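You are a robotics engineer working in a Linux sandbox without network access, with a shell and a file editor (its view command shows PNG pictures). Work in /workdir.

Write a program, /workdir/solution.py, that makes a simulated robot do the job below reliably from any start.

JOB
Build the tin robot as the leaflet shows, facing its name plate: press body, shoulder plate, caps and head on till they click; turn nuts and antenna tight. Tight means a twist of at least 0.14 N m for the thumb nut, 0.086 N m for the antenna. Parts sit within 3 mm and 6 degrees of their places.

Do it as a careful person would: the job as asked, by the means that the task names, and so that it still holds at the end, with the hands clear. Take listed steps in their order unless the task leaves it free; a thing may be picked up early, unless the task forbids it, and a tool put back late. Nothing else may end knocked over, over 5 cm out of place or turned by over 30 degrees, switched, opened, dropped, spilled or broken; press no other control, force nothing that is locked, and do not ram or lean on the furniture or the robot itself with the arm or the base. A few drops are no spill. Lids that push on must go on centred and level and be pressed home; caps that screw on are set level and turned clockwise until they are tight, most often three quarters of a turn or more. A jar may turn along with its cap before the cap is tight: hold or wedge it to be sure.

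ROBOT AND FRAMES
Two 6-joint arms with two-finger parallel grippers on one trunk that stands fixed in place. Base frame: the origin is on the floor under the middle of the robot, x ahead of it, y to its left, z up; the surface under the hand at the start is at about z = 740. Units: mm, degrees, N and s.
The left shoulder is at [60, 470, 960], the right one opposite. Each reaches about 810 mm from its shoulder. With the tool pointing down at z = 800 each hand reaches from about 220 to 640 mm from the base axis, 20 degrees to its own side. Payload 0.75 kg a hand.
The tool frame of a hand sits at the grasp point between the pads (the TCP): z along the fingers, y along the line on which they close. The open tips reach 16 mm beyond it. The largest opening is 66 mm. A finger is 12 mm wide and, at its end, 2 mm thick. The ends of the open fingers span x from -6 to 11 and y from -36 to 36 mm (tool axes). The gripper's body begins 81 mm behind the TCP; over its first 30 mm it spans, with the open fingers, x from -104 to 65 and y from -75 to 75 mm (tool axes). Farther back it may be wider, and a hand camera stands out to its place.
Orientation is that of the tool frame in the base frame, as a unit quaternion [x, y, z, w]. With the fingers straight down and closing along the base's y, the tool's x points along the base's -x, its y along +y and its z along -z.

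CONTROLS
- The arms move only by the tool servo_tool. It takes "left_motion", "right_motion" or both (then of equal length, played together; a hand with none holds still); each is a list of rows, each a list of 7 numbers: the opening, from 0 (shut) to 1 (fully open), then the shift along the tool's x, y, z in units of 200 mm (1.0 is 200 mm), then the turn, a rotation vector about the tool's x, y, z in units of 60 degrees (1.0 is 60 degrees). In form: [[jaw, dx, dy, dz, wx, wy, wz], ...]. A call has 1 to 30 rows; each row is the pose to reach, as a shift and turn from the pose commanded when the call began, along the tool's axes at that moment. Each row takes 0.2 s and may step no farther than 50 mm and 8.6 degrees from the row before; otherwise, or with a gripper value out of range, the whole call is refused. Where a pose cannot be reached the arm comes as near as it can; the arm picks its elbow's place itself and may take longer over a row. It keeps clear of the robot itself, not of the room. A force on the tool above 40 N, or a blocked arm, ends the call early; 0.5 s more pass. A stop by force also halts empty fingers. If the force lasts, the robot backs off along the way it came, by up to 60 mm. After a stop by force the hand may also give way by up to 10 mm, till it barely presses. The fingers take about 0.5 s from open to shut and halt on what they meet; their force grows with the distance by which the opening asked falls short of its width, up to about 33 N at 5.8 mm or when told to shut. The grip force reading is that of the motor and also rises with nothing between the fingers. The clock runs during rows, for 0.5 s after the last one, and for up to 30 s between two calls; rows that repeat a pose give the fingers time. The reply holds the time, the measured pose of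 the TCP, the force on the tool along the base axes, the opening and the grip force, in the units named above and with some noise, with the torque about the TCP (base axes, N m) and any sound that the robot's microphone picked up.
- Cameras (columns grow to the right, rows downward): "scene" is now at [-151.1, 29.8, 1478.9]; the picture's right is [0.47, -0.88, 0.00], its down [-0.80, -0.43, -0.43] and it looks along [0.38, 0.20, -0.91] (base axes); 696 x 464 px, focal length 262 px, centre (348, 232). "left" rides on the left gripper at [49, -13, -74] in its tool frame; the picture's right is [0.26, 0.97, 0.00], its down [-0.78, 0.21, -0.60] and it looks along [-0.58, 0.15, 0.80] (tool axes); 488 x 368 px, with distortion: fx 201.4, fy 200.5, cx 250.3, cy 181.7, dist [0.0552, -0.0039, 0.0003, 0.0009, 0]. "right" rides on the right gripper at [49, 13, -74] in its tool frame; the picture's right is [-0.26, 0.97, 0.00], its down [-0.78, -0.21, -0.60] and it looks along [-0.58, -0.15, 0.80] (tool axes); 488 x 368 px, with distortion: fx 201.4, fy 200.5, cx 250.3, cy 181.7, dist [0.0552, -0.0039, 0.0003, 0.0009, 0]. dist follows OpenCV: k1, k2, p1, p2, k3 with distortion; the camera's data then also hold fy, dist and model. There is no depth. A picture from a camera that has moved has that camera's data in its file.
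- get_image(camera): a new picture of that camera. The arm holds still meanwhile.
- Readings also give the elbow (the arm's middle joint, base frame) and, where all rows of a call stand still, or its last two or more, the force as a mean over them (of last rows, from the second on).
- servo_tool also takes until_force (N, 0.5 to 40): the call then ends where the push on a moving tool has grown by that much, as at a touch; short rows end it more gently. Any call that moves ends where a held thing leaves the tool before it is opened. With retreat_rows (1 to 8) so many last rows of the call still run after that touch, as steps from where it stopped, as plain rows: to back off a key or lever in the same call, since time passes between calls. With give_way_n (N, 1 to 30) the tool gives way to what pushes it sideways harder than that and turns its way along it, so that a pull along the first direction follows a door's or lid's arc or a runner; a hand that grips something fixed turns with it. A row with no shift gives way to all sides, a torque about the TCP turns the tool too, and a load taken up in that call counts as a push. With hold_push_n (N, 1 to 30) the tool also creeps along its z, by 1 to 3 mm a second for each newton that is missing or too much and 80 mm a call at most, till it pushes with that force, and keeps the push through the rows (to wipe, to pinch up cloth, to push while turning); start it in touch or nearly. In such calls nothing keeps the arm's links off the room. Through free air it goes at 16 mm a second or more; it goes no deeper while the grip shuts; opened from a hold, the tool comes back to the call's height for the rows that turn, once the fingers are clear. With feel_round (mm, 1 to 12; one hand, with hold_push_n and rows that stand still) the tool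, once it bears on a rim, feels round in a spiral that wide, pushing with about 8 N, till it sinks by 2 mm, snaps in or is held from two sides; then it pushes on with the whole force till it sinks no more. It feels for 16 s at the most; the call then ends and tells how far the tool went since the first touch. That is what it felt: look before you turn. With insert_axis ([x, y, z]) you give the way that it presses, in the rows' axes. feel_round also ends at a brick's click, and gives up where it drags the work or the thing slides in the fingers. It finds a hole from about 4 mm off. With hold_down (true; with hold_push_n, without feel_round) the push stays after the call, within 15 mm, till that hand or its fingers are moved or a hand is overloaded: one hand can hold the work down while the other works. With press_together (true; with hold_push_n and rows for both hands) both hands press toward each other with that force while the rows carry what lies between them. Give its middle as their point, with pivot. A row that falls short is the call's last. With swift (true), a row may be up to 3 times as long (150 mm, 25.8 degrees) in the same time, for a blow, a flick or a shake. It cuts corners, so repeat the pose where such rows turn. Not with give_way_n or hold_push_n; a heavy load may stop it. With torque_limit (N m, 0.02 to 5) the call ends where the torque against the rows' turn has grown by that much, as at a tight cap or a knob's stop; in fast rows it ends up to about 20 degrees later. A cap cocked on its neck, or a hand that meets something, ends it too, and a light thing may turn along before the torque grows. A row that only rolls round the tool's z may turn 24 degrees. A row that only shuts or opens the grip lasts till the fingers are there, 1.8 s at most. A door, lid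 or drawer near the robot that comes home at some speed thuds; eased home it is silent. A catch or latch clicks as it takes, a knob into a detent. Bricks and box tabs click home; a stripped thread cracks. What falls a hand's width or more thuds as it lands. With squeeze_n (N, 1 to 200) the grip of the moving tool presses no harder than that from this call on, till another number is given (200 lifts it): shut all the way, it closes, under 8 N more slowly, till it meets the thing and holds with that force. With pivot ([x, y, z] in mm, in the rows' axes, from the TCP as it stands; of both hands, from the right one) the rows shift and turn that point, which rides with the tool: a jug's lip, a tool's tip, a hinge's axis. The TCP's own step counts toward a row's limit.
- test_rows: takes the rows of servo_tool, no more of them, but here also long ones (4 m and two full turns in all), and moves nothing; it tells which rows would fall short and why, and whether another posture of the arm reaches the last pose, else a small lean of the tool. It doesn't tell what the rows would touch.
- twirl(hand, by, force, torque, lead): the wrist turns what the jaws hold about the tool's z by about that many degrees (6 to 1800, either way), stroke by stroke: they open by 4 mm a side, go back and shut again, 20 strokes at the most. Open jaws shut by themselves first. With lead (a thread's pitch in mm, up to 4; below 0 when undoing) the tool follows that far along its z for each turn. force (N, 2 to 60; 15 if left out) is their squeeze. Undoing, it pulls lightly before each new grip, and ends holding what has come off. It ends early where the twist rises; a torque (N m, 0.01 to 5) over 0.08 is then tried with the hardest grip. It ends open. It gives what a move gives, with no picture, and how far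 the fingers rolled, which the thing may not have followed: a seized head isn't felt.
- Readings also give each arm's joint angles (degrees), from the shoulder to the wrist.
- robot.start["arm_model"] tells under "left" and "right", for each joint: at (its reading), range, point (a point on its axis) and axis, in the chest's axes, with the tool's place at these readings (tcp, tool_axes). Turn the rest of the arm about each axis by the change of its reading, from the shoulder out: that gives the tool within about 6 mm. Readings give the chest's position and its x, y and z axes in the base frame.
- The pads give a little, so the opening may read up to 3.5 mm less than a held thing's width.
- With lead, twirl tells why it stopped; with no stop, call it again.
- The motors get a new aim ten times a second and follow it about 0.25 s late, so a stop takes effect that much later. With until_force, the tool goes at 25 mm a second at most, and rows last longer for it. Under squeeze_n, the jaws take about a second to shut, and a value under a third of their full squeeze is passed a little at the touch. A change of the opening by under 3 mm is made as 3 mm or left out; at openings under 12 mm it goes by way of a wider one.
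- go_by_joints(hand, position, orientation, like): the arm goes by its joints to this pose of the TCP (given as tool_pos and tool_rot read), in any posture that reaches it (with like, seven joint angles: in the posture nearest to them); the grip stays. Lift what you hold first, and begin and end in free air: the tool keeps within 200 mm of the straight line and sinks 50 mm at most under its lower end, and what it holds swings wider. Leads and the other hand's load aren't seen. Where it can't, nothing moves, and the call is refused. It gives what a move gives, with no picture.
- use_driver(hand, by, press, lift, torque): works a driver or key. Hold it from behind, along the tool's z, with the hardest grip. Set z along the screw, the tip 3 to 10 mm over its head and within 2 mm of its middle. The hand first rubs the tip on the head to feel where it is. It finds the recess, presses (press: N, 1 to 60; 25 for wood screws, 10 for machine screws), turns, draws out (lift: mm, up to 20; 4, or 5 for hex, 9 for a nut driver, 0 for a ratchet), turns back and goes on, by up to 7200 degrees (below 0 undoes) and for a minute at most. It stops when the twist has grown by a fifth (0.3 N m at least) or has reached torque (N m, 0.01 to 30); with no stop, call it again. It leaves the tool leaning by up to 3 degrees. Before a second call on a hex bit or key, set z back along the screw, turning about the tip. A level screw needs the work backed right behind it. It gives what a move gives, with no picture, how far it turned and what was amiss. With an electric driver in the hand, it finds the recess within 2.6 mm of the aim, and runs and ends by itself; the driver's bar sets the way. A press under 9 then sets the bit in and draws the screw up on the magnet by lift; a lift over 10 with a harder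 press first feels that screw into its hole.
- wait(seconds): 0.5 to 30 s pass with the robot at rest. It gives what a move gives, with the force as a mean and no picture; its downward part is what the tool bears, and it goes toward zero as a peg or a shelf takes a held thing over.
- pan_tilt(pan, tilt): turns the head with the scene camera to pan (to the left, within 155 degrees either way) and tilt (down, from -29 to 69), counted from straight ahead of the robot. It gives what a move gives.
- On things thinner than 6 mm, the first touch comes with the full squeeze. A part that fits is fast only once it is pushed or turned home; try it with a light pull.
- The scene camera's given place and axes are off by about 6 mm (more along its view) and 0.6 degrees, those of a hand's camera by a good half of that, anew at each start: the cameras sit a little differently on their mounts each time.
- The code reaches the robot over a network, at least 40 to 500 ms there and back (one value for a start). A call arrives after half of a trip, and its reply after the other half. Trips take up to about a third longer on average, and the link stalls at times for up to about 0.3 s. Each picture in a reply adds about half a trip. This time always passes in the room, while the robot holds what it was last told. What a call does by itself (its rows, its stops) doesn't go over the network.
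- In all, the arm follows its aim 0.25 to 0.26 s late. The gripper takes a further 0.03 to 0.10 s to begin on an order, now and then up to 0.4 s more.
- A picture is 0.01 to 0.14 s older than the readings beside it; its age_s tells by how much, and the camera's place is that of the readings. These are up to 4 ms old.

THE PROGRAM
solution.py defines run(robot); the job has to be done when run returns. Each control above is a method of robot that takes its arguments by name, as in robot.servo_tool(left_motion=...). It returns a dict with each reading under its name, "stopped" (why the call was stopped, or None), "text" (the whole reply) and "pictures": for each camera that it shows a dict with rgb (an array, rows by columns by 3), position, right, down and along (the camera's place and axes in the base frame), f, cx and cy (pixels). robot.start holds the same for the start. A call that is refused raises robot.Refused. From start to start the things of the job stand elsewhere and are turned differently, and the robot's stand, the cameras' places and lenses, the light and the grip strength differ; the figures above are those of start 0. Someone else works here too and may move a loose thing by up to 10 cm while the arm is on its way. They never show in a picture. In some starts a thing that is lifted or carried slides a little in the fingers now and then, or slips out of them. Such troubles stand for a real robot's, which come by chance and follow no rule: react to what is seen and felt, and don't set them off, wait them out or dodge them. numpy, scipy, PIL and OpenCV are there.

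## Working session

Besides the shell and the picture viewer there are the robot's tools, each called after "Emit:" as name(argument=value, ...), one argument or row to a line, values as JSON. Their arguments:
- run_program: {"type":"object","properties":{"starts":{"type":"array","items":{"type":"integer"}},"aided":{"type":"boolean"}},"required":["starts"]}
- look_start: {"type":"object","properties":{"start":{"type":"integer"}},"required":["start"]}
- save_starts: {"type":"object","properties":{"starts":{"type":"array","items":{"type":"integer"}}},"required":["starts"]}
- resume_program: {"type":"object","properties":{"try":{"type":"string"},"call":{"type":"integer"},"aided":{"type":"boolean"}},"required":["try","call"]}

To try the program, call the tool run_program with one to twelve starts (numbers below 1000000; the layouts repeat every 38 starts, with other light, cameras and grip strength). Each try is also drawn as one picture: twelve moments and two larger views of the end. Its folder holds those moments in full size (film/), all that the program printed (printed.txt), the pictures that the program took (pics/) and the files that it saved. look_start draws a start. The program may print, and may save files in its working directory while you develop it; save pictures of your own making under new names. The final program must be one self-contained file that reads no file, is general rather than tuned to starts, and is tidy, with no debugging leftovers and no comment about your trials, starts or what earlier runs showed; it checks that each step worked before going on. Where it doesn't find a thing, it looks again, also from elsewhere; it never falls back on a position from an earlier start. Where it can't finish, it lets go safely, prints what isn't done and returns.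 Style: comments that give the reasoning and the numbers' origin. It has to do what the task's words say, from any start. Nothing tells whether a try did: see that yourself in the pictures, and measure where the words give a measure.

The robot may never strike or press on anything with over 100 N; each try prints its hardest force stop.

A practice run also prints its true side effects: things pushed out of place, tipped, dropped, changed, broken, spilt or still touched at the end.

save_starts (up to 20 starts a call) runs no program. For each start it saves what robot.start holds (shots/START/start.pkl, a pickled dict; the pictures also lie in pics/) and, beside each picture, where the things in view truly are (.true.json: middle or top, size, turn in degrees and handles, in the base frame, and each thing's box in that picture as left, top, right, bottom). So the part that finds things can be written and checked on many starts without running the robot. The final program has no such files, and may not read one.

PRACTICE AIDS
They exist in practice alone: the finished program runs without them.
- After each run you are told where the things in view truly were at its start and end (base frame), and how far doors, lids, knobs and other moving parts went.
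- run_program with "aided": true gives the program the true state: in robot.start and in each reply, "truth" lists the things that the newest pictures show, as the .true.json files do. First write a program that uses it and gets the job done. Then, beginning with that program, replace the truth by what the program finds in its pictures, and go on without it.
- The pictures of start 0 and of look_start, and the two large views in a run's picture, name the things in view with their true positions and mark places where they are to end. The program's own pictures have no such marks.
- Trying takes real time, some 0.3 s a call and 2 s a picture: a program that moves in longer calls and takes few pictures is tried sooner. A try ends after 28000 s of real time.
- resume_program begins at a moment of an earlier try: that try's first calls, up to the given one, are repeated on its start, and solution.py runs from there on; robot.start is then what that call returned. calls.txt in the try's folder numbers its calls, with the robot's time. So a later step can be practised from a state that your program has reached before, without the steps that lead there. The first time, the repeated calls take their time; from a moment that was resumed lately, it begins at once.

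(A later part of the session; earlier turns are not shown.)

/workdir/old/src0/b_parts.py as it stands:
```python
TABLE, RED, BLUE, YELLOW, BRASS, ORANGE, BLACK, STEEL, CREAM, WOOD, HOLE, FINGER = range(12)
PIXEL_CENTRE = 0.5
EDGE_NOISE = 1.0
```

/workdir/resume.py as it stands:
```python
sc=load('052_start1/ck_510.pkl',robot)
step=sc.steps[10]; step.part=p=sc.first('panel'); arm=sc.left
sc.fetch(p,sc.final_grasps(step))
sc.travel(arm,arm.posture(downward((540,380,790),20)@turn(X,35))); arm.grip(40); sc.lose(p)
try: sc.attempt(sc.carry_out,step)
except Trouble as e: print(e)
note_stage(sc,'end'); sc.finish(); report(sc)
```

Emit:
run_program(
  starts=[4216,4217,4194,4197],
  aided=true,
)

```text
start 4216: the program ran to its end; ended at 93 s after 47 calls; force stops 0; side effects: none; picture: runs/063_start4216/film.png
truly, at the start (base frame, mm): robot stand middle [462.0, 215.0, 790.0], turned 62.0 degrees; robot foot middle [280.0, 366.0, 748.0], turned 151.0 degrees; robot leg middle [340.0, 14.0, 763.0], turned -98.0 degrees; robot foot middle [740.0, 418.0, 748.0], turned 8.0 degrees; robot leg middle [372.0, 332.0, 763.0], turned 70.0 degrees; hip plate middle [319.0, 168.0, 745.0], turned -175.0 degrees; spring motor middle [424.0, 469.0, 757.0], turned -19.0 degrees; chest panel middle [578.0, 337.0, 761.0], turned -82.0 degrees; winding key middle [589.0, 264.0, 763.0], turned -82.0 degrees; robot arm middle [385.0, -109.0, 748.0], turned 44.0 degrees; robot arm middle [336.0, -250.0, 748.0], turned -62.0 degrees; neck ring middle [340.0, 81.0, 745.0], turned 60.0 degrees; crown disc middle [532.0, -56.0, 745.0], turned -139.0 degrees; thumb nut middle [566.0, 422.0, 747.0], turned -145.0 degrees; thumb nut middle [594.0, 173.0, 747.0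], turned 66.0 degrees; robot body middle [512.0, 592.0, 768.0], turned 89.0 degrees
truly, at the end (base frame, mm): robot arm middle [385.0, -109.0, 748.0], turned 44.0 degrees; robot arm middle [336.0, -250.0, 748.0], turned -62.0 degrees; crown disc middle [532.0, -56.0, 745.0], turned -139.0 degrees; shoulder plate middle [556.0, -231.0, 758.0], turned 167.0 degrees; shoulder cap middle [457.0, -2.0, 747.0], turned 17.0 degrees; robot head middle [524.0, 47.0, 761.0], turned 153.0 degrees; robot leaflet middle [749.0, 111.0, 873.0], turned -90.0 degrees

start 4217: the program ran to its end; ended at 156 s after 71 calls; force stops 0; side effects: none; picture: runs/063_start4217/film.png
truly, at the start (base frame, mm): robot stand middle [461.0, 229.0, 790.0], turned -164.0 degrees; robot foot middle [267.0, 122.0, 748.0], turned 137.0 degrees; robot leg middle [371.0, 443.0, 763.0], turned -91.0 degrees; robot foot middle [484.0, 564.0, 748.0], turned -7.0 degrees; robot leg middle [349.0, 266.0, 763.0], turned 73.0 degrees; hip plate middle [304.0, 452.0, 745.0], turned 79.0 degrees; spring motor middle [310.0, 319.0, 757.0], turned -92.0 degrees; chest panel middle [457.0, 465.0, 761.0], turned -85.0 degrees; winding key middle [463.0, 391.0, 763.0], turned -85.0 degrees; robot arm middle [522.0, -147.0, 748.0], turned -133.0 degrees; robot arm middle [516.0, -257.0, 748.0], turned -11.0 degrees; neck ring middle [423.0, -194.0, 745.0], turned 96.0 degrees; crown disc middle [622.0, -55.0, 745.0], turned -161.0 degrees; thumb nut middle [462.0, 31.0, 747.0], turned 113.0 degrees; thumb nut middle [435.0, 99.0, 747.0], turned 48.0 degrees; robot body middle [521.0, 664.0, 768.0], turned -17.0 degrees
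truly, at the end (base frame, mm): robot stand middle [461.0, 229.0, 790.0], turned -164.0 degrees; robot foot middle [484.0, 564.0, 748.0], turned -7.0 degrees; chest panel middle [457.0, 465.0, 761.0], turned -85.0 degrees; winding key middle [463.0, 391.0, 763.0], turned -85.0 degrees; robot body middle [521.0, 664.0, 768.0], turned -17.0 degrees; slotted parts holder middle [460.0, 425.0, 753.0], turned -85.0 degrees

start 4194: the program ran to its end; ended at 103 s after 72 calls; force stops 0; side effects: none; picture: runs/063_start4194/film.png
truly, at the start (base frame, mm): robot stand middle [557.0, -43.0, 790.0], turned 90.0 degrees; robot foot middle [361.0, 42.0, 748.0], turned -75.0 degrees; robot leg middle [413.0, -169.0, 763.0], turned 115.0 degrees; robot foot middle [628.0, 134.0, 748.0], turned -147.0 degrees; robot leg middle [305.0, 186.0, 763.0], turned -43.0 degrees; hip plate middle [362.0, 451.0, 745.0], turned -50.0 degrees; spring motor middle [621.0, 245.0, 757.0], turned -41.0 degrees; chest panel middle [460.0, 280.0, 761.0], turned -76.0 degrees; winding key middle [478.0, 208.0, 763.0], turned -76.0 degrees; robot arm middle [381.0, -502.0, 748.0], turned 128.0 degrees; robot arm middle [499.0, -454.0, 748.0], turned -20.0 degrees; neck ring middle [552.0, -278.0, 745.0], turned 110.0 degrees; crown disc middle [354.0, -95.0, 745.0], turned -11.0 degrees; thumb nut middle [373.0, -11.0, 747.0], turned -140.0 degrees; thumb nut middle [541.0, 146.0, 747.0], turned 20.0 degrees; robot body middle [495.0, 476.0, 768.0], turned 157.0 degrees
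truly, at the end (base frame, mm): robot stand middle [557.0, -43.0, 790.0], turned 90.0 degrees; robot leg middle [413.0, -169.0, 763.0], turned 115.0 degrees; robot foot middle [628.0, 134.0, 748.0], turned -147.0 degrees; robot arm middle [381.0, -502.0, 748.0], turned 128.0 degrees; robot arm middle [499.0, -454.0, 748.0], turned -20.0 degrees; shoulder cap middle [550.0, -163.0, 747.0], turned 12.0 degrees; robot head middle [705.0, -252.0, 761.0], turned 24.0 degrees; antenna middle [380.0, -242.0, 747.0], turned -59.0 degrees

start 4197: the program ran to its end; ended at 223 s after 127 calls; force stops 0; side effects: none; picture: runs/063_start4197/film.png
truly, at the start (base frame, mm): robot stand middle [414.0, 0.0, 790.0], turned 157.0 degrees; robot foot middle [386.0, 345.0, 748.0], turned -143.0 degrees; robot leg middle [200.0, 277.0, 763.0], turned -170.0 degrees; robot foot middle [393.0, 477.0, 748.0], turned 23.0 degrees; robot leg middle [395.0, 141.0, 763.0], turned 83.0 degrees; hip plate middle [265.0, 349.0, 745.0], turned 100.0 degrees; spring motor middle [327.0, 198.0, 757.0], turned 157.0 degrees; chest panel middle [496.0, 370.0, 761.0], turned -88.0 degrees; winding key middle [499.0, 296.0, 763.0], turned -88.0 degrees; robot arm middle [318.0, -293.0, 748.0], turned -16.0 degrees; robot arm middle [414.0, -238.0, 748.0], turned 169.0 degrees; neck ring middle [278.0, 112.0, 745.0], turned -173.0 degrees; crown disc middle [251.0, -72.0, 745.0], turned -42.0 degrees; thumb nut middle [327.0, -105.0, 747.0], turned 130.0 degrees; thumb nut middle [442.0, 158.0, 747.0], turned -129.0 degrees; robot body middle [587.0, 361.0, 768.0], turned -96.0 degrees
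truly, at the end (base frame, mm): robot stand middle [414.0, 0.0, 790.0], turned 157.0 degrees; robot foot middle [386.0, 345.0, 748.0], turned -143.0 degrees; robot foot middle [393.0, 477.0, 748.0], turned 23.0 degrees; robot leg middle [395.0, 141.0, 763.0], turned 83.0 degrees; spring motor middle [327.0, 198.0, 757.0], turned 157.0 degrees; chest panel middle [496.0, 370.0, 761.0], turned -88.0 degrees; winding key middle [499.0, 296.0, 763.0], turned -88.0 degrees; thumb nut middle [442.0, 158.0, 747.0], turned -129.0 degrees; robot body middle [587.0, 361.0, 768.0], turned -96.0 degrees; antenna middle [530.0, 153.0, 747.0], turned 96.0 degrees; robot leaflet middle [716.0, 62.0, 873.0], turned -103.0 degrees; slotted parts holder middle [497.0, 330.0, 753.0], turned -88.0 degrees
```

```bash
cd /workdir && ls && wc -l src/*.py && cat devsol.py && cat xp.py
```

```text
__pycache__
dev.py
devsol.py
dimfit.py
dims.pkl
dry.py
e1.py
e2.py
e3.py
e4.py
ed.py
fin.py
final.py
hv.py
lay
lib0.py
make.py
models.py
mont.py
o.sh
old
pics
rebuild.py
res_0.pkl
res_2.pkl
resume.py
runs
shots
show.py
sm.sh
solution.py
src
src_bak1
src_bak2
src_bak3
src_bak4
src_bak5
start0
t.py
t2.py
t3.py
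t4.py
t5.py
t6.py
t7.py
t8.py
topview.py
v
xp.py
   221 src/a_geom.py
   128 src/b_parts.py
   361 src/c_vision.py
   111 src/d_kin.py
   225 src/e_arm.py
   279 src/f_scene.py
   403 src/g_find.py
   385 src/h_handle.py
   571 src/i_build.py
   165 src/j_job.py
  2849 total
import sys; sys.path.insert(0,'/workdir')
from xp import *
def run(robot):
    if robot.start['time_s']>1:
        exec(open('/workdir/resume.py').read(),dict(globals(),robot=Rec(robot))); return
    sc=Job(Rec(robot)); n=int(os.getcwd().split('start')[-1])
    if 4180<=n<4300:
        sc.attempt(sc.take_stock,sc.kit); save(sc,'stock'); json.dump(list(G.every.values()),open('/workdir/lay/%d.json'%(n%38),'w'))
        os.system('cp ck_%d.pkl /workdir/lay/%d.pkl; rm -f ck_*.pkl'%(G.n,n%38)); robot.pan_tilt(pan=150,tilt=-25); return
    if 1000<=n<2000:
        exec(open('/workdir/e4.py').read(),globals())
        K=['leg','cap','motor','foot','crown','arm','head','nut','antenna','hip','body','ring','shoulder']; k=(n*7)%13
        droptest(sc,(K[k:]+K[:k])*2,n)
    else:
        if 2000<=n<3000:
            old=Builder.press
            Builder.press=lambda s,step,T: None if s.left.held else old(s,step,T)
        sc.run()
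    note_stage(sc,'end'); report(sc)
# helpers for experiments
import dev
from dev import *
import pickle as _p
class G: every={}; n=0; t0=time.time(); quiet=False
def note(*a):
    if not G.quiet: open('out.txt','a').write('%d '%G.n+' '.join('%.2f'%x if isinstance(x,float) else str(x) for x in a)+'\n')
def note_joints(arm):
    if G.quiet: return
    import re
    T,ax,pt=arm.linkage.frames(arm.q); M=np.array(eval(re.search(arm.side+r'_ft_torque: (\[.*?\])',arm.text).group(1)))
    tau=np.cross(ax,T[:3,3]-pt)@arm.force/1000+ax@M
    open('joints.txt','a').write(' '.join('%.3f'%x for x in np.r_[G.n,arm.side=='left',arm.sure,arm.q,arm.aim,arm.lean,tau])+'\n')
def note_fit(sc,viewers,views,parts,found,seen,jump):
    if G.quiet: return
    note('    fit',''.join(v.side[0] for v in viewers),' '.join('%s %.2f/%d'%(p.kind,found[p],seen[p]) for p in parts),'jump %.1f'%jump)
    for v,S in zip(viewers,views): cv2.imwrite('ov_%04d%s.jpg'%(G.n,v.side[0]),overlay(S,2,False))
def note_drafts(view,blob,best):
    note('    blob',len(blob),view.ground(blob.mean(0),12)[0][:2].round(),' | '.join('%s %s %d g%d q%.2f l%d'%(d.part.kind,'xyz'[np.abs(d.rest[2,:3]).argmax()]+'+-'[int(d.rest[2,:3].sum()<0)],heading((d.P@inv(d.rest))[:3,0]),d.gain,d.quality,d.lead) for d in sorted(best,key=lambda d:-d.lead)[:3]))
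def note_error(e):
    if not isinstance(e,Trouble):
        import traceback; note('EXCEPTION',traceback.format_exc())
def note_view(sc,arm,point):
    if not G.quiet: sc.truth=sc.robot.truth; save(sc,'view',point)
def note_stage(sc,tag):
    if G.quiet: return
    sc.truth=sc.robot.truth; save(sc,tag)
    k=tag.split()[-1]
    if sc.truth and tag.startswith('done'):
        for cam in ('left',): 
            note('   truth',[(np.round(to_step(inv(truth_pose(st)[1])@truth_pose(t)[1]),1).tolist()) for st in sc.truth if st['name']=='robot stand' for t in sc.truth if NAME.get(t['name'])==k and t['foot_top_z'][0]>750])
def report(sc):
    seen={}
    def grab(cam):
        sc.robot.get_image(camera=cam)
        for t in sc.robot.truth or []: seen[t['name'],tuple(np.round(t['centre']))]=t
    grab('scene'); st=sc.built('stand')
    for arm,yaw,z in ((sc.left,0,200),(sc.right,0,200)):
        p=st.T[:3,3]+z*Z; f=heading(p-arm.linkage.shoulder)
        for pitch,d in product((45,30,60),(200,240,280)):
            q=arm.posture(sc.aimed(arm,p,downward(p,f+yaw,pitch),d,(0,-.5)))
            if q is not None and sc.gaps(arm,arm.balls(q),sc.obstacles()).min()>15:
                sc.travel(arm,q,66); grab(arm.side); sc.park(arm); break
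    json.dump(list(seen.values()),open('final.json','w'))
for _k in ('note_error','note_stage','note','note_joints','note_fit','note_drafts','note_view'): setattr(dev,_k,globals()[_k])
class Rec:
    "wraps the robot: counts calls and logs"
    def __init__(s,robot,n0=0): s.r=robot; s.start=robot.start; s.Refused=robot.Refused; G.n=n0; s.truth=robot.start.get('truth'); s.log=open('log.txt','a'); s.last=robot.start
    def __getattr__(s,k):
        f=getattr(s.r,k)
        def call(**kw):
            t0=time.time()
            try: r=f(**kw)
            except s.Refused as e:
                note('REFUSED',k,e); raise
            G.n+=1; s.last=r
            if r.get('truth'):
                s.truth=r['truth']
                for t in r['truth']: G.every[t['name'],tuple(np.round(t['centre']))]=t
            t=r['text']; s.log.write('#%d %s %s real %.1f\n%s\n'%(G.n,k,{a:(b if 'motion' not in a else len(b)) for a,b in kw.items()},time.time()-t0,t if k!='get_image' else '')); s.log.flush()
            extra=[l for l in t.split('\n') if l and k!='get_image' and not l.startswith(('time_s','left_','right_','chest','head pan','left joints allow','right joints allow'))]
            if extra: note('  >>',k,' | '.join(extra)[:400])
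            return r
        return call
class _P(_p.Pickler):
    def persistent_id(s,o):
        if isinstance(o,Rec): return 'robot'
        if o is Finder.UNKNOWN: return 'unknown'
        if isinstance(o,Shape):
            for k,v in SHAPES.items():
                if o is v: return 'shape:'+k
        if isinstance(o,Grip):
            for k,v in GRIPS.items():
                if o in v: return 'grip:%s:%d'%(k,v.index(o))
class _U(_p.Unpickler):
    def persistent_load(s,i): return s.robot if i=='robot' else Finder.UNKNOWN if i=='unknown' else SHAPES[i[6:]] if i[0]=='s' else GRIPS[i.split(':')[1]][int(i.split(':')[2])]
def save(obj,tag='',point=None):
    obj.point=point
    for a in obj.arms: a.picture.maps={}
    _P(open('ck_%d.pkl'%G.n,'wb')).dump((G.n,obj)); note('CHECKPOINT',tag,'real %.0f'%(time.time()-G.t0))
def load(path,robot=None):
    u=_U(open('/workdir/runs/'+path,'rb')); u.robot=robot; G.n,obj=u.load()
    new=[Step(*s) for s in STEPS]
    for a,b in zip(getattr(obj,'steps',[]),new):
        a.__dict__.update({k:v for k,v in b.__dict__.items() if k not in('part','spin','done','begun')}); a.__dict__.setdefault('begun',False)
    for a in obj.arms: a.__dict__.setdefault('clicked',False); a.__dict__.setdefault('calls',0); a.picture.maps={}
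    if hasattr(obj.left,'grasp') and not hasattr(obj.left.grasp.grip,'flat'): obj.left.grasp.grip.flat=False; obj.left.grasp.grip.short=0
    for p in obj.kit: p.__dict__.setdefault('ups',RESTS[p.kind][:1])
    return obj
def stub(sc,things,extra=()):
    for n,T in [truth_pose(t) for t in things if t['name'] in NAME]+list(extra):
        if n not in('key','panel'): sc.lay(Part(n),T)
def hull(pts): return ConvexHull(np.array(pts,float)).equations
class Aided(Builder):
    def seek(s,arm,part):
        c=[truth_pose(t)[1] for t in s.robot.truth if NAME.get(t['name'])==part.kind]
        note('SEEK',part.kind,len(c))
        if c and part.host is None: s.lay(part,min(c,key=lambda T:np.linalg.norm(T[:3,3]-part.T[:3,3])))
        s.fit([arm],[part],(12,8,4,2),30)
def setup4(robot):
    sc=Aided(robot); R=lambda k,up,x,y,yaw:(k,shift(x,y)@turn(Z,yaw)@resting(SHAPES[k],np.array(up,float)))
    things=json.load(open('/workdir/shots/4/pics/000_scene.true.json'))['things']
    stub(sc,things,[R('shoulder',Z,328.4,-37.9,65),R('head',Y,364+3,-385-7,-30),R('cap',Z,534,-101,0),R('cap',Z,640,-215,0),R('antenna',Y,594,-110,66),R('rack',Z,635.3,361.8,-84)])
    rack=sc.parts[-1]
    for n,T in [truth_pose(t) for t in things]:
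        if n in('key','panel'): sc.put(Part(n),rack,inv(rack.T)@T,[1,.5,.5,2,1,1])
    sc.parts[0].built=True
    sc.fixtures=[(shift(712,156,740),LEAFLET)]; sc.table=hull([(270,-620),(270,790),(980,790),(980,-620)])
    sc.steps=[Step(*s) for s in STEPS]
    return sc
def nearest(sc,step):
    step.part=min((p for p in sc.parts if p.kind==step.kind and not p.built),key=lambda p:np.linalg.norm(p.centre-sc.left.linkage.shoulder))
def do(sc,k):
    step=sc.steps[k]; nearest(sc,step); sc.fetch(step.part,sc.final_grasps(step)); save(sc,'held %d %s'%(k,step.kind))
    v=sc.put_on(step); save(sc,'in %d'%k)
    if step.finish=='screw': sc.screw(step)
    else:
        if step.finish=='press': sc.press(step)
        sc.leave(step,v)
    save(sc,'done %d %s'%(k,step.kind))
def why(sc,arm,part,g,P=None,obs=None):
    P=part.T if P is None else P; T=sc.tool_for(P,g); q=arm.posture(T)
    if q is None: return 'ik'
    way=[q]+[arm.posture(U,q,2.0) for U in (T@shift(0,0,-20),T@shift(0,0,-sc.BACK),raised(T,30))]
    if any(p is None for p in way): return 'ik2'
    b=np.concatenate([arm.balls(p,g.gape) for p in way[:3]])
    o=['low %.1f self %.1f'%(b[:,2].min()-740,part.shape.gaps(apply(inv(P),b[:,:3]),b[:,3]).min())]
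    for p in sc.parts:
        d=p.shape.gaps(apply(inv(p.T),b[:,:3]),b[:,3]).min()
        if d<6 and p is not part: o.append('%s %.1f'%(p.kind,d))
    o.append('fix %.1f'%min(s.gaps(apply(inv(U),b[:,:3]),b[:,3]).min() for U,s in sc.fixtures)); o.append('tab %.1f'%(b[:,2]-b[:,3]-740)[b[:,3]>=5].min())
    return ' '.join(o)
def why_seat(sc,step,g):
    arm=sc.left; out=[]
    for spin in range(0,360,max(REPEAT.get(step.kind,360),90)):
        way=[arm.posture(sc.goal(step,d,spin)@g.H,None,3.) for d in (step.gates[0]+20,step.gates[0],step.gates[0]/2,0)]
        if any(q is None for q in way): out.append('ik'); continue
        b=np.concatenate([arm.balls(q,g.grip.width+6) for q in way])
        out.append(str([(p.kind,round(float(d),1)) for p in sc.parts if p is not step.part for d in [p.shape.gaps(apply(inv(p.T),b[:,:3]),b[:,3]).min()] if d<4]))
    return out
def dry(sc,verbose=True):
    fin=lambda g:g.grip.final and not g.tilt; moves=0; fails=[]; t0=time.time()
    site=sc.choose_site(); st=sc.built('stand'); cor=sc.corridor(st.T[:2,3],site)
    if np.linalg.norm(site-st.T[:2,3])>=25:
        for p in sc.loose():
            if sc.within(p,cor):
                try: a,g,P=sc.next_move(p,[g for g in grasps(p.kind) if fin(g)],cor); sc.lay(p,P); moves+=1
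                except Trouble as e: fails.append('clear '+p.kind)
        sc.lay(st,shift(*(site-st.T[:2,3]))@st.T)
    clear=moves
    for step in sc.steps:
        nearest(sc,step); t=time.time(); f=sc.final_grasps(step); p=step.part
        try:
            for n in range(5):
                a,g,P=sc.next_move(p,f)
                if verbose: print(step.kind,a.side,g.grip.centre,g.spin,g.tilt,p.centre,P is not None and P[:3,3],'%.1f'%(time.time()-t))
                if P is None: break
                sc.lay(p,P); moves+=1
            else: fails.append('loop '+p.kind)
        except Trouble as e:
            fails.append(p.kind)
            if verbose:
                print(e,p.centre,time.time()-t)
                for g in grasps(p.kind):
                    if (g.tilt==0 or p.T[2,2]<.5 and abs(g.tilt) in (40,50)) and g.spin%180==0 and verbose>1: print('    ',g.grip.centre,g.spin,g.tilt,[why(sc,a,p,g) for a in sc.arms],why_seat(sc,step,g) if g.tilt==0 else '')
        sc.put(p,sc.built(step.host),step.seat,np.ones(6)); p.built=True
    return site,clear,moves,fails,round(time.time()-t0)
def tr(robot,name,sc=None):
    robot.get_image(camera='right'); 
    note('TRUTH',[(t['centre'],t['yaw'],t['tilt'],t['foot_top_z']) for t in robot.truth if name in t['name']])
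```

```bash
cd /workdir && cat src/a_geom.py src/b_parts.py
```

```text
import math
from functools import cache, cached_property
from itertools import islice, product

import cv2
import numpy as np
from scipy import ndimage
from scipy.spatial import ConvexHull
from scipy.spatial.distance import cdist
from scipy.spatial.transform import Rotation

# ---------------------------------------------------------------------------
# Poses: 4 x 4 matrices in mm; angles in degrees unless a name says otherwise.
# ---------------------------------------------------------------------------

X, Y, Z = np.eye(3)
RAD = math.pi / 180


def unit(v):
    return np.asarray(v, float) / (np.linalg.norm(v) + 1e-12)


def wrap(angle):
    return (angle + 180) % 360 - 180


def shift(x=0.0, y=0.0, z=0.0):
    T = np.eye(4)
    T[:3, 3] = x, y, z
    return T


def turn(axis, angle):
    T = np.eye(4)
    T[:3, :3] = cv2.Rodrigues(unit(axis) * (angle * RAD))[0]
    return T


def pose(position, axes):
    T = np.eye(4)
    T[:3, :3] = axes[:3, :3]
    T[:3, 3] = position
    return T


def inv(T):
    return pose(-T[:3, :3].T @ T[:3, 3], T[:3, :3].T)


def apply(T, points):
    return np.asarray(points, float) @ T[:3, :3].T + T[:3, 3]


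def from_step(d):
    """The pose for six numbers: a shift in mm and a rotation vector in degrees."""
    return pose(d[:3], cv2.Rodrigues(np.asarray(d[3:], float) * RAD)[0])


def to_step(T):
    return np.r_[T[:3, 3], Rotation.from_matrix(T[:3, :3]).as_rotvec(degrees=True)]


def adjoint(T):
    """Carries a small step from the frame T into the frame that T is given in."""
    R = T[:3, :3]
    A = np.zeros((6, 6))
    A[:3, :3] = A[3:, 3:] = R
    A[:3, 3:] = np.cross(T[:3, 3], R.T).T * RAD
    return A


def blend(A, B, t):
    return A @ from_step(t * to_step(inv(A) @ B))


def heading(v):
    return math.degrees(math.atan2(v[1], v[0]))


def angle_between(a, b):
    return math.degrees(math.acos(np.clip(unit(a) @ unit(b), -1, 1)))


# ---------------------------------------------------------------------------
# Shapes: a part is a union of convex solids, with flat marks on their faces.
# ---------------------------------------------------------------------------

def circle(r, n=24):
    a = (np.arange(n) + 0.5) * 2 * math.pi / n
    # The polygon is a little larger than the circle, so that their mean widths agree.
    return np.c_[np.cos(a), np.sin(a)] * r * (math.pi / n) / math.sin(math.pi / n)


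def rect(w, d, r=0.0):
    signs = [(1, 1), (-1, 1), (-1, -1), (1, -1)]
    if r <= 0:
        return np.array(signs) * [w / 2, d / 2]
    return np.array([[sx * (w / 2 - r) + r * math.cos(a), sy * (d / 2 - r) + r * math.sin(a)]
                     for k, (sx, sy) in enumerate(signs) for a in (k * 90 + np.array([0, 30, 60, 90])) * RAD])


class Solid:
    """A convex solid, lofted through level outlines [(z, points), ...] from the bottom up.

    `outline` and `crease` tell how much its outline and its inner edges count in a fit."""

    def __init__(self, levels, colour, at=np.eye(4), crease=0.5, outline=1.0, hides=True):
        self.colour, self.hides = colour, hides
        V = apply(at, np.concatenate([np.c_[p, np.full(len(p), z)] for z, p in levels]))
        m, n = len(levels), len(levels[0][1])
        faces = [[i * n + k, i * n + (k + 1) % n, (i + 1) * n + (k + 1) % n, (i + 1) * n + k]
                 for i in range(m - 1) for k in range(n)]
        faces += [list(range(n))[::-1], list(range((m - 1) * n, m * n))]
        normals = np.array([unit(np.cross(V[f], V[f[1:] + f[:1]]).sum(0)) for f in faces])
        normals *= np.sign(np.linalg.det(at))
        self.vertices, self.faces = V, faces
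        self.planes = np.c_[normals, -(V @ normals.T).max(0)]
        sides = {}
        for j, f in enumerate(faces):
            for a, b in zip(f, f[1:] + f[:1]):
                sides.setdefault((min(a, b), max(a, b)), []).append(j)
        self.ends = V[np.array(list(sides))]
        self.sides = self.planes[np.array(list(sides.values()))]
        sharp = (self.sides[:, 0, :3] * self.sides[:, 1, :3]).sum(1) < math.cos(50 * RAD)
        self.weights = np.c_[np.full(len(sharp), outline), crease * sharp]


class Mark:
    """A hole or a printed figure on a face: a convex outline in the x-y plane of `at`, seen from +z.

    With weight 0 it only counts where areas of colour are compared."""

    def __init__(self, points, colour, at, weight=1.0):
        self.colour, self.film = colour, Solid([(-0.3, points), (0.3, points)], colour, at)
        self.vertices = apply(at, np.c_[points, np.zeros(len(points))])
        self.ends = np.stack([self.vertices, np.roll(self.vertices, -1, 0)], 1)
        # Its plane is put 15 mm out, so that it only counts when it is not seen at a grazing angle.
        self.sides = np.tile(np.r_[at[:3, 2], -at[:3, 2] @ at[:3, 3] - 15], (len(points), 2, 1))
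        self.weights = np.tile([0, weight], (len(points), 1))


def box(w, d, z0, z1, colour, x=0.0, y=0.0, corner=0.0, **kw):
    outline = rect(w, d, corner) + [x, y]
    return Solid([(z0, outline), (z1, outline)], colour, **kw)


def lathe(profile, colour, x=0.0, y=0.0, n=24, **kw):
    return Solid([(z, circle(r, n) + [x, y]) for z, r in profile], colour, **kw)


def rod(diameter, z0, z1, colour, x=0.0, y=0.0, **kw):
    return lathe([(z0, diameter / 2), (z1, diameter / 2)], colour, x, y, **kw)


def ball(diameter, z, colour, **kw):
    a = np.array([-75, -45, -15, 15, 45, 75]) * RAD
    return lathe(list(zip(z + 0.51 * diameter * np.sin(a), 0.51 * diameter * np.cos(a))), colour, n=12, **kw)


class Shape:
    def __init__(self, *items):
        self.solids = [s for s in items if isinstance(s, Solid) and s.hides]
        self.films = [s.film for s in items if isinstance(s, Mark)]
        self.vertices = np.concatenate([s.vertices for s in items])
        self.low, self.high = self.vertices.min(0), self.vertices.max(0)
        self.centre = (self.low + self.high) / 2
        self.radius = np.linalg.norm(self.vertices - self.centre, axis=1).max()
        self.planes = np.concatenate([s.planes for s in self.solids])
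        self.first_planes = np.cumsum([0] + [len(s.planes) for s in self.solids[:-1]])
        self.solid_colours = np.array([s.colour for s in self.solids])
        self.ends, self.sides, self.weights = (np.concatenate([getattr(s, k) for s in items])
                                               for k in ('ends', 'sides', 'weights'))
        each = [len(s.ends) for s in items]
        self.middles = np.repeat([s.vertices.mean(0) for s in items], each, axis=0)
        self.colours = np.repeat([s.colour for s in items], each)
        self.printed = np.repeat([isinstance(s, Mark) for s in items], each)

    @cached_property
    def painted(self):
        """The shape with its marks as thin solids, so that rays see them."""
        return Shape(*self.solids, *self.films)

    @cached_property
    def balls(self):
        """Balls of 5 mm radius that fill the shape roughly, for when it is carried."""
        spans = [np.linspace(a + 4, b - 4, int((b - a) / 11) + 1) if b - a > 11 else [(a + b) / 2]
                 for a, b in zip(self.low, self.high)]
        grid = np.stack(np.meshgrid(*spans), -1).reshape(-1, 3)
        grid = grid[self.gaps(grid, np.zeros(len(grid))) < 4]
        return np.c_[grid, np.full(len(grid), 5.0)]

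    def gaps(self, points, radii):
        """How far each ball is from the shape at the least; 30 stands for more."""
        gaps = np.full(len(points), 30.0)
        outside = np.linalg.norm(np.maximum(np.maximum(self.low - points, points - self.high), 0), axis=1)
        near = np.flatnonzero(outside - radii < 30)
        if len(near):
            heights = points[near] @ self.planes[:, :3].T + self.planes[:, 3]
            nearest = np.maximum.reduceat(heights, self.first_planes, axis=1).min(1)
            gaps[near] = np.minimum(np.where(outside[near] > 0, np.maximum(nearest, outside[near]), nearest) - radii[near], 30)
        return gaps

    def edge_weights(self, eye):
        facing = self.sides @ np.r_[eye, 1] > 0
        return self.weights[:, 0] * (facing[:, 0] != facing[:, 1]) + self.weights[:, 1] * facing.all(1)

    def cast(self, eye, rays, margin=0.0):
        """For unit rays from the eye: the distance to the first solid (inf if none) and its colour."""
        depth, colour = np.full(len(rays), np.inf), np.zeros(len(rays), int)
        to_centre = self.centre - eye
        near = np.flatnonzero(to_centre @ to_centre - (rays @ to_centre) ** 2 < (self.radius + abs(margin)) ** 2)
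        if len(near):
            rate = rays[near] @ self.planes[:, :3].T
            rate[np.abs(rate) < 1e-9] = 1e-9
            t = (margin - self.planes @ np.r_[eye, 1]) / rate
            enter = np.maximum.reduceat(np.where(rate < 0, t, 0), self.first_planes, axis=1)
            leave = np.minimum.reduceat(np.where(rate > 0, t, np.inf), self.first_planes, axis=1)
            enter[enter >= leave] = np.inf
            depth[near], colour[near] = enter.min(1), self.solid_colours[enter.argmin(1)]
        return depth, colour


# ---------------------------------------------------------------------------
# The parts, as measured in close pictures. Each frame has its origin in the
# middle of the part's bottom, z up, the robot's front toward -y and its key
# side toward +x. Outlines are up to 0.8 mm under size, as the edges are bevelled.
# ---------------------------------------------------------------------------

TABLE, RED, BLUE, YELLOW, BRASS, ORANGE, BLACK, STEEL, CREAM, WOOD, HOLE, FINGER = range(12)
TABLE_Z = 740.0
PIXEL_CENTRE = 0.5
EDGE_NOISE = 1.0
SWELL, SLIDE = 0.4, 0.15
FOUND = 0.4
FRONT, REAR, RIGHT, LEFT, UNDER = turn(X, 90), turn(X, -90), turn(Y, 90), turn(Y, -90), turn(X, 180)
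BOTH = (-1, 1)


def hole(diameter, x, y, z, weight=1.0):
    return Mark(circle(diameter / 2, 16), HOLE, shift(x, y, z), weight)


def wall(w, d, z0, z1, x, y):
    return box(w, d, z0, z1, BLUE, x, y, crease=0, outline=0)


def claw():
    a = np.array([-50, -20, 20, 60, 90, 120, 160, 200, 230]) * RAD
    outline = np.c_[np.cos(a), np.sin(a)] * 13.8 + [0, -65.4]
    return Solid([(5, outline), (11, outline)], RED, crease=0, outline=0.3)


def dome(radius, z0, z1):
    a = np.array([0, 20, 40, 60, 80]) * RAD
    return [(0, radius)] + list(zip(z0 + (z1 - z0) * np.sin(a), radius * np.cos(a)))


def finger(side):
    """A finger with its pad at y = 0, in the tool's axes: a wedge, the bulge of its hinge, and its root."""
    mirror = np.diag([1.0, side, 1, 1])

    def section(x0, x1, y0, y1):
        return np.array([[x1, y1], [x0, y1], [x0, y0], [x1, y0]])

    root = section(-23, 24, 7.3, 25.8)
    return Shape(Solid([(-55, section(-26, 23, 6.8, 31)), (16.2, section(-1.3, 8.6, 0, 1.8))], FINGER, mirror, crease=0),
                 rod(19, 12, 25.8, FINGER, at=mirror @ shift(18, 0, -49.5) @ REAR, n=20, crease=0),
                 Solid([(-85, root), (-55, root)], FINGER, mirror, crease=0, outline=0))


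FINGERS = {side: finger(side) for side in BOTH}
PALM = Shape(box(74, 150, -115, -81, FINGER), box(70, 50, -140, -81, FINGER, x=-69), box(70, 70, -220, -115, FINGER),
             box(30, 50, -100, -68, FINGER, x=50))
# The robot's own deck in the base frame, as far as test_rows reports it.
DECK = Shape(box(600, 1200, 0, 837, BLACK, x=-121))
# The leaflet leans back by 30 degrees from its foot line, which lies along y; its prop is behind it.
LEAFLET = Shape(Solid([(0, rect(230, 440) + [110, 0]), (270, rect(8, 440) + [154, 0])], CREAM))
SHAPES = {
    'stand': Shape(box(129.1, 99.2, 2.5, 14.7, BLACK, corner=2, crease=0.3),
                   *[rod(5.6, 15, 100, STEEL, s * 22, 6, n=12) for s in BOTH],
                   *[rod(4.5, 15, 24, STEEL, s * 22, -18, n=12, outline=0.5) for s in BOTH]),
    'foot': Shape(box(31.4, 56.4, 0.6, 16, RED, corner=4.7), hole(7, 0, 11.6, 16), Mark(circle(3.5, 16), HOLE, shift(0, 11.6, 0.6) @ UNDER),
                  *[Mark(rect(22, 3), STEEL, shift(0, y, 16.3)) for y in (-9, -15, -21)]),
    'leg': Shape(rod(24, 0.5, 46, STEEL, crease=1), hole(6.7, 0, 0, 46), Mark(circle(3.35, 16), HOLE, shift(0, 0, 0.5) @ UNDER)),
    'hip': Shape(box(80, 56, 0, 4.3, YELLOW, corner=1), box(69, 45.1, 4.3, 11, YELLOW),
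                 *[Mark(circle(3.35, 16), HOLE, shift(s * 22) @ face) for s in BOTH for face in (shift(0, 0, 11), UNDER)]),
    'nut': Shape(rod(19.4, 0.4, 14, BRASS), hole(6.5, 0, 0, 14), Mark(circle(3.25, 16), HOLE, shift(0, 0, 0.4) @ UNDER)),
    'body': Shape(box(80, 56, 0, 72, BLUE, corner=3, hides=False), wall(74, 50, 26, 45.4, 0, 0), wall(74, 8.5, 45, 65, 0, -20.4),
                  *[wall(78, 3.8, 0, 72, 0, s * 26) for s in BOTH], *[wall(3.8, 54, 0, 72, s * 38, 0) for s in BOTH],
                  Mark(rect(12.6, 12.6), BRASS, shift(40, 3.8, 47.5) @ RIGHT), Mark(rect(12, 12), BLACK, shift(40.2, 3.8, 47.5) @ RIGHT, 0),
                  Mark(rect(40, 13), STEEL, shift(0, -28, 13.5) @ FRONT, 0), Mark(rect(44, 27), HOLE, shift(0, -28, 46.5) @ FRONT, 0),
                  Mark(rect(72.2, 48.4), BLUE, shift(0, 0, 72), 0.5), Mark(rect(72.2, 48.4), BLUE, UNDER, 0.5)),
    'motor': Shape(box(35.2, 25.3, 0.2, 34, BRASS), Mark(np.array([[2, -6], [14.2, 0], [2, 6]]), RED, shift(0, 0, 34)),
                   Mark(rect(5.7, 5.7), HOLE, shift(17.7, 0, 18.5) @ RIGHT),
                   Mark(circle(10), STEEL, shift(-6.2, -12.8, 18.8) @ FRONT, 0), Mark(circle(5.8), RED, shift(9.3, -12.8, 11) @ FRONT, 0)),
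    'key': Shape(box(25.4, 36, -1.9, 1.9, STEEL, corner=9.4, at=FRONT), box(42, 3.6, -1.8, 1.8, STEEL, x=-33.7)),
    'panel': Shape(box(55.8, 3.8, 0, 35.2, CREAM),
                   *[Mark(rect(6.4, 6.4), colour, shift(x, -2, 8.8) @ FRONT)
                     for x, colour in ((-13.3, RED), (-4.4, YELLOW), (13.3, BLUE))]),
    'rack': Shape(box(149.8, 44, 0, 14, WOOD, corner=1), box(7.5, 13.6, 14, 26.6, WOOD, 12.2, crease=0.2, outline=0.3)),
    'shoulder': Shape(box(124, 56, 6.2, 11.8, RED, corner=5), box(72, 48, 0, 6.2, RED, outline=0.3, crease=0),
                      *[box(8, 8, 11.8, 27.6, STEEL, s * 52) for s in BOTH],
                      *[rod(5.2, 27.6, 35.4, STEEL, s * 52, n=12) for s in BOTH],
                      rod(18.5, 11.8, 21.1, STEEL), box(11.8, 11.8, 21.1, 32.8, STEEL)),
    'arm': Shape(box(20.8, 22.7, 0, 15.8, BLUE, corner=2.8), Mark(rect(8.9, 8.9), HOLE, shift(0, 0, 15.8)),
                 rod(14.3, 11.4, 54, STEEL, at=shift(0, 0, 8) @ FRONT, n=12, outline=0.4, crease=0), claw()),
    'cap': Shape(lathe(dome(10.5, 8.4, 15.8), YELLOW, crease=0), Mark(circle(3, 16), HOLE, UNDER, 0.5)),
    'ring': Shape(rod(29.8, 0.6, 10, BLACK), Mark(circle(10), BLACK, shift(0, 0, 10)), hole(19, 0, 0, 10.2, 0)),
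    'head': Shape(box(47.8, 41.6, 0, 37, BLUE, corner=4.5), rod(5.3, 37, 54.8, STEEL, n=12),
                  *[rod(13.1, 23.9, 26.9, RED, at=shift(0, 0, 20.3) @ side, n=16) for side in (LEFT, RIGHT)],
                  *[Mark(circle(5.5, 12), YELLOW, shift(s * 11, -20.8, 24) @ FRONT, 0) for s in BOTH],
                  Mark(rect(28, 7), HOLE, shift(0, -20.8, 8.5) @ FRONT, 0), Mark(rect(12.6, 12.6), HOLE, UNDER, 0.5)),
    'crown': Shape(lathe([(0, 15.7), (8.4, 15.7), (10, 13.8)], ORANGE), hole(6.1, 0, 0, 10), Mark(circle(3.05, 16), HOLE, UNDER)),
    'antenna': Shape(rod(17.4, 0.3, 13.6, STEEL), rod(2.8, 13.6, 38, STEEL, n=8, crease=0), ball(9.4, 41, RED),
                     Mark(circle(3.3, 16), HOLE, UNDER)),
}

TWINS = ('foot', 'leg', 'nut', 'arm', 'cap')
RACKED = {'key': (55, 0, 23), 'panel': (-39.5, 0, 4)}       # Where these two stand in the rack's slot.
# After how many degrees about its z a part looks the same again; ROUND parts are tried in steps of 15.
ROUND = 15
REPEAT = {'stand': 360, 'leg': ROUND, 'nut': ROUND, 'cap': ROUND, 'ring': ROUND, 'crown': ROUND, 'antenna': ROUND,
          'hip': 180, 'shoulder': 180}
ENDS_ALIKE = ('leg', 'nut', 'ring')
SWINGING = ('head', 'arm')      # Their square holes leave them some 5 degrees of play each way.
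# The directions of each part that can be upward as it lies on the table, first the one in which such a kit is
# laid out. The antenna's ball sinks by 8 degrees.
RESTS = {'stand': [Z], 'rack': [Z], 'foot': [Z, -Z, X, -X], 'leg': [Z, Y], 'hip': [Z, -Z], 'nut': [Z, Y],
         'body': [Y, Z, -Y, -Z, X, -X], 'motor': [Z, Y, -Y, X, -X, -Z], 'key': [Y], 'panel': [-Y, Y, Z],
         'shoulder': [Z], 'arm': [Z, -Z], 'cap': [Z, Y, -Z], 'ring': [Z, Y], 'head': [Y, -Y, Z, X, -X], 'crown': [Z, -Z, Y],
         'antenna': [turn(X, -8)[:3, 1], Z]}


def resting(shape, up):
    """The pose of a shape on the table, with its direction `up` upward and its middle over the origin."""
    R = turn(np.cross(up, Z) if abs(up[2]) < 0.9999 else X, angle_between(up, Z))
    # The outlines of standing parts begin just above their bottoms, where the edges are bevelled.
    bottom = 0 if up[2] > 0.999 and shape.low[2] >= 0 else apply(R, shape.vertices)[:, 2].min()
    return shift(*-apply(R, shape.centre)[:2], TABLE_Z - bottom) @ R


def settled(shape, P):
    """Where a part comes to rest when it is let go at P: one that leans a little rocks upright."""
    up = P[2, :3]
    if not 0.9 < up[2] < 0.9999:
        return P
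    R = turn(np.cross(P[:3, 2], Z), angle_between(up, Z)) @ P
    return pose([*P[:2, 3], TABLE_Z], R)
```

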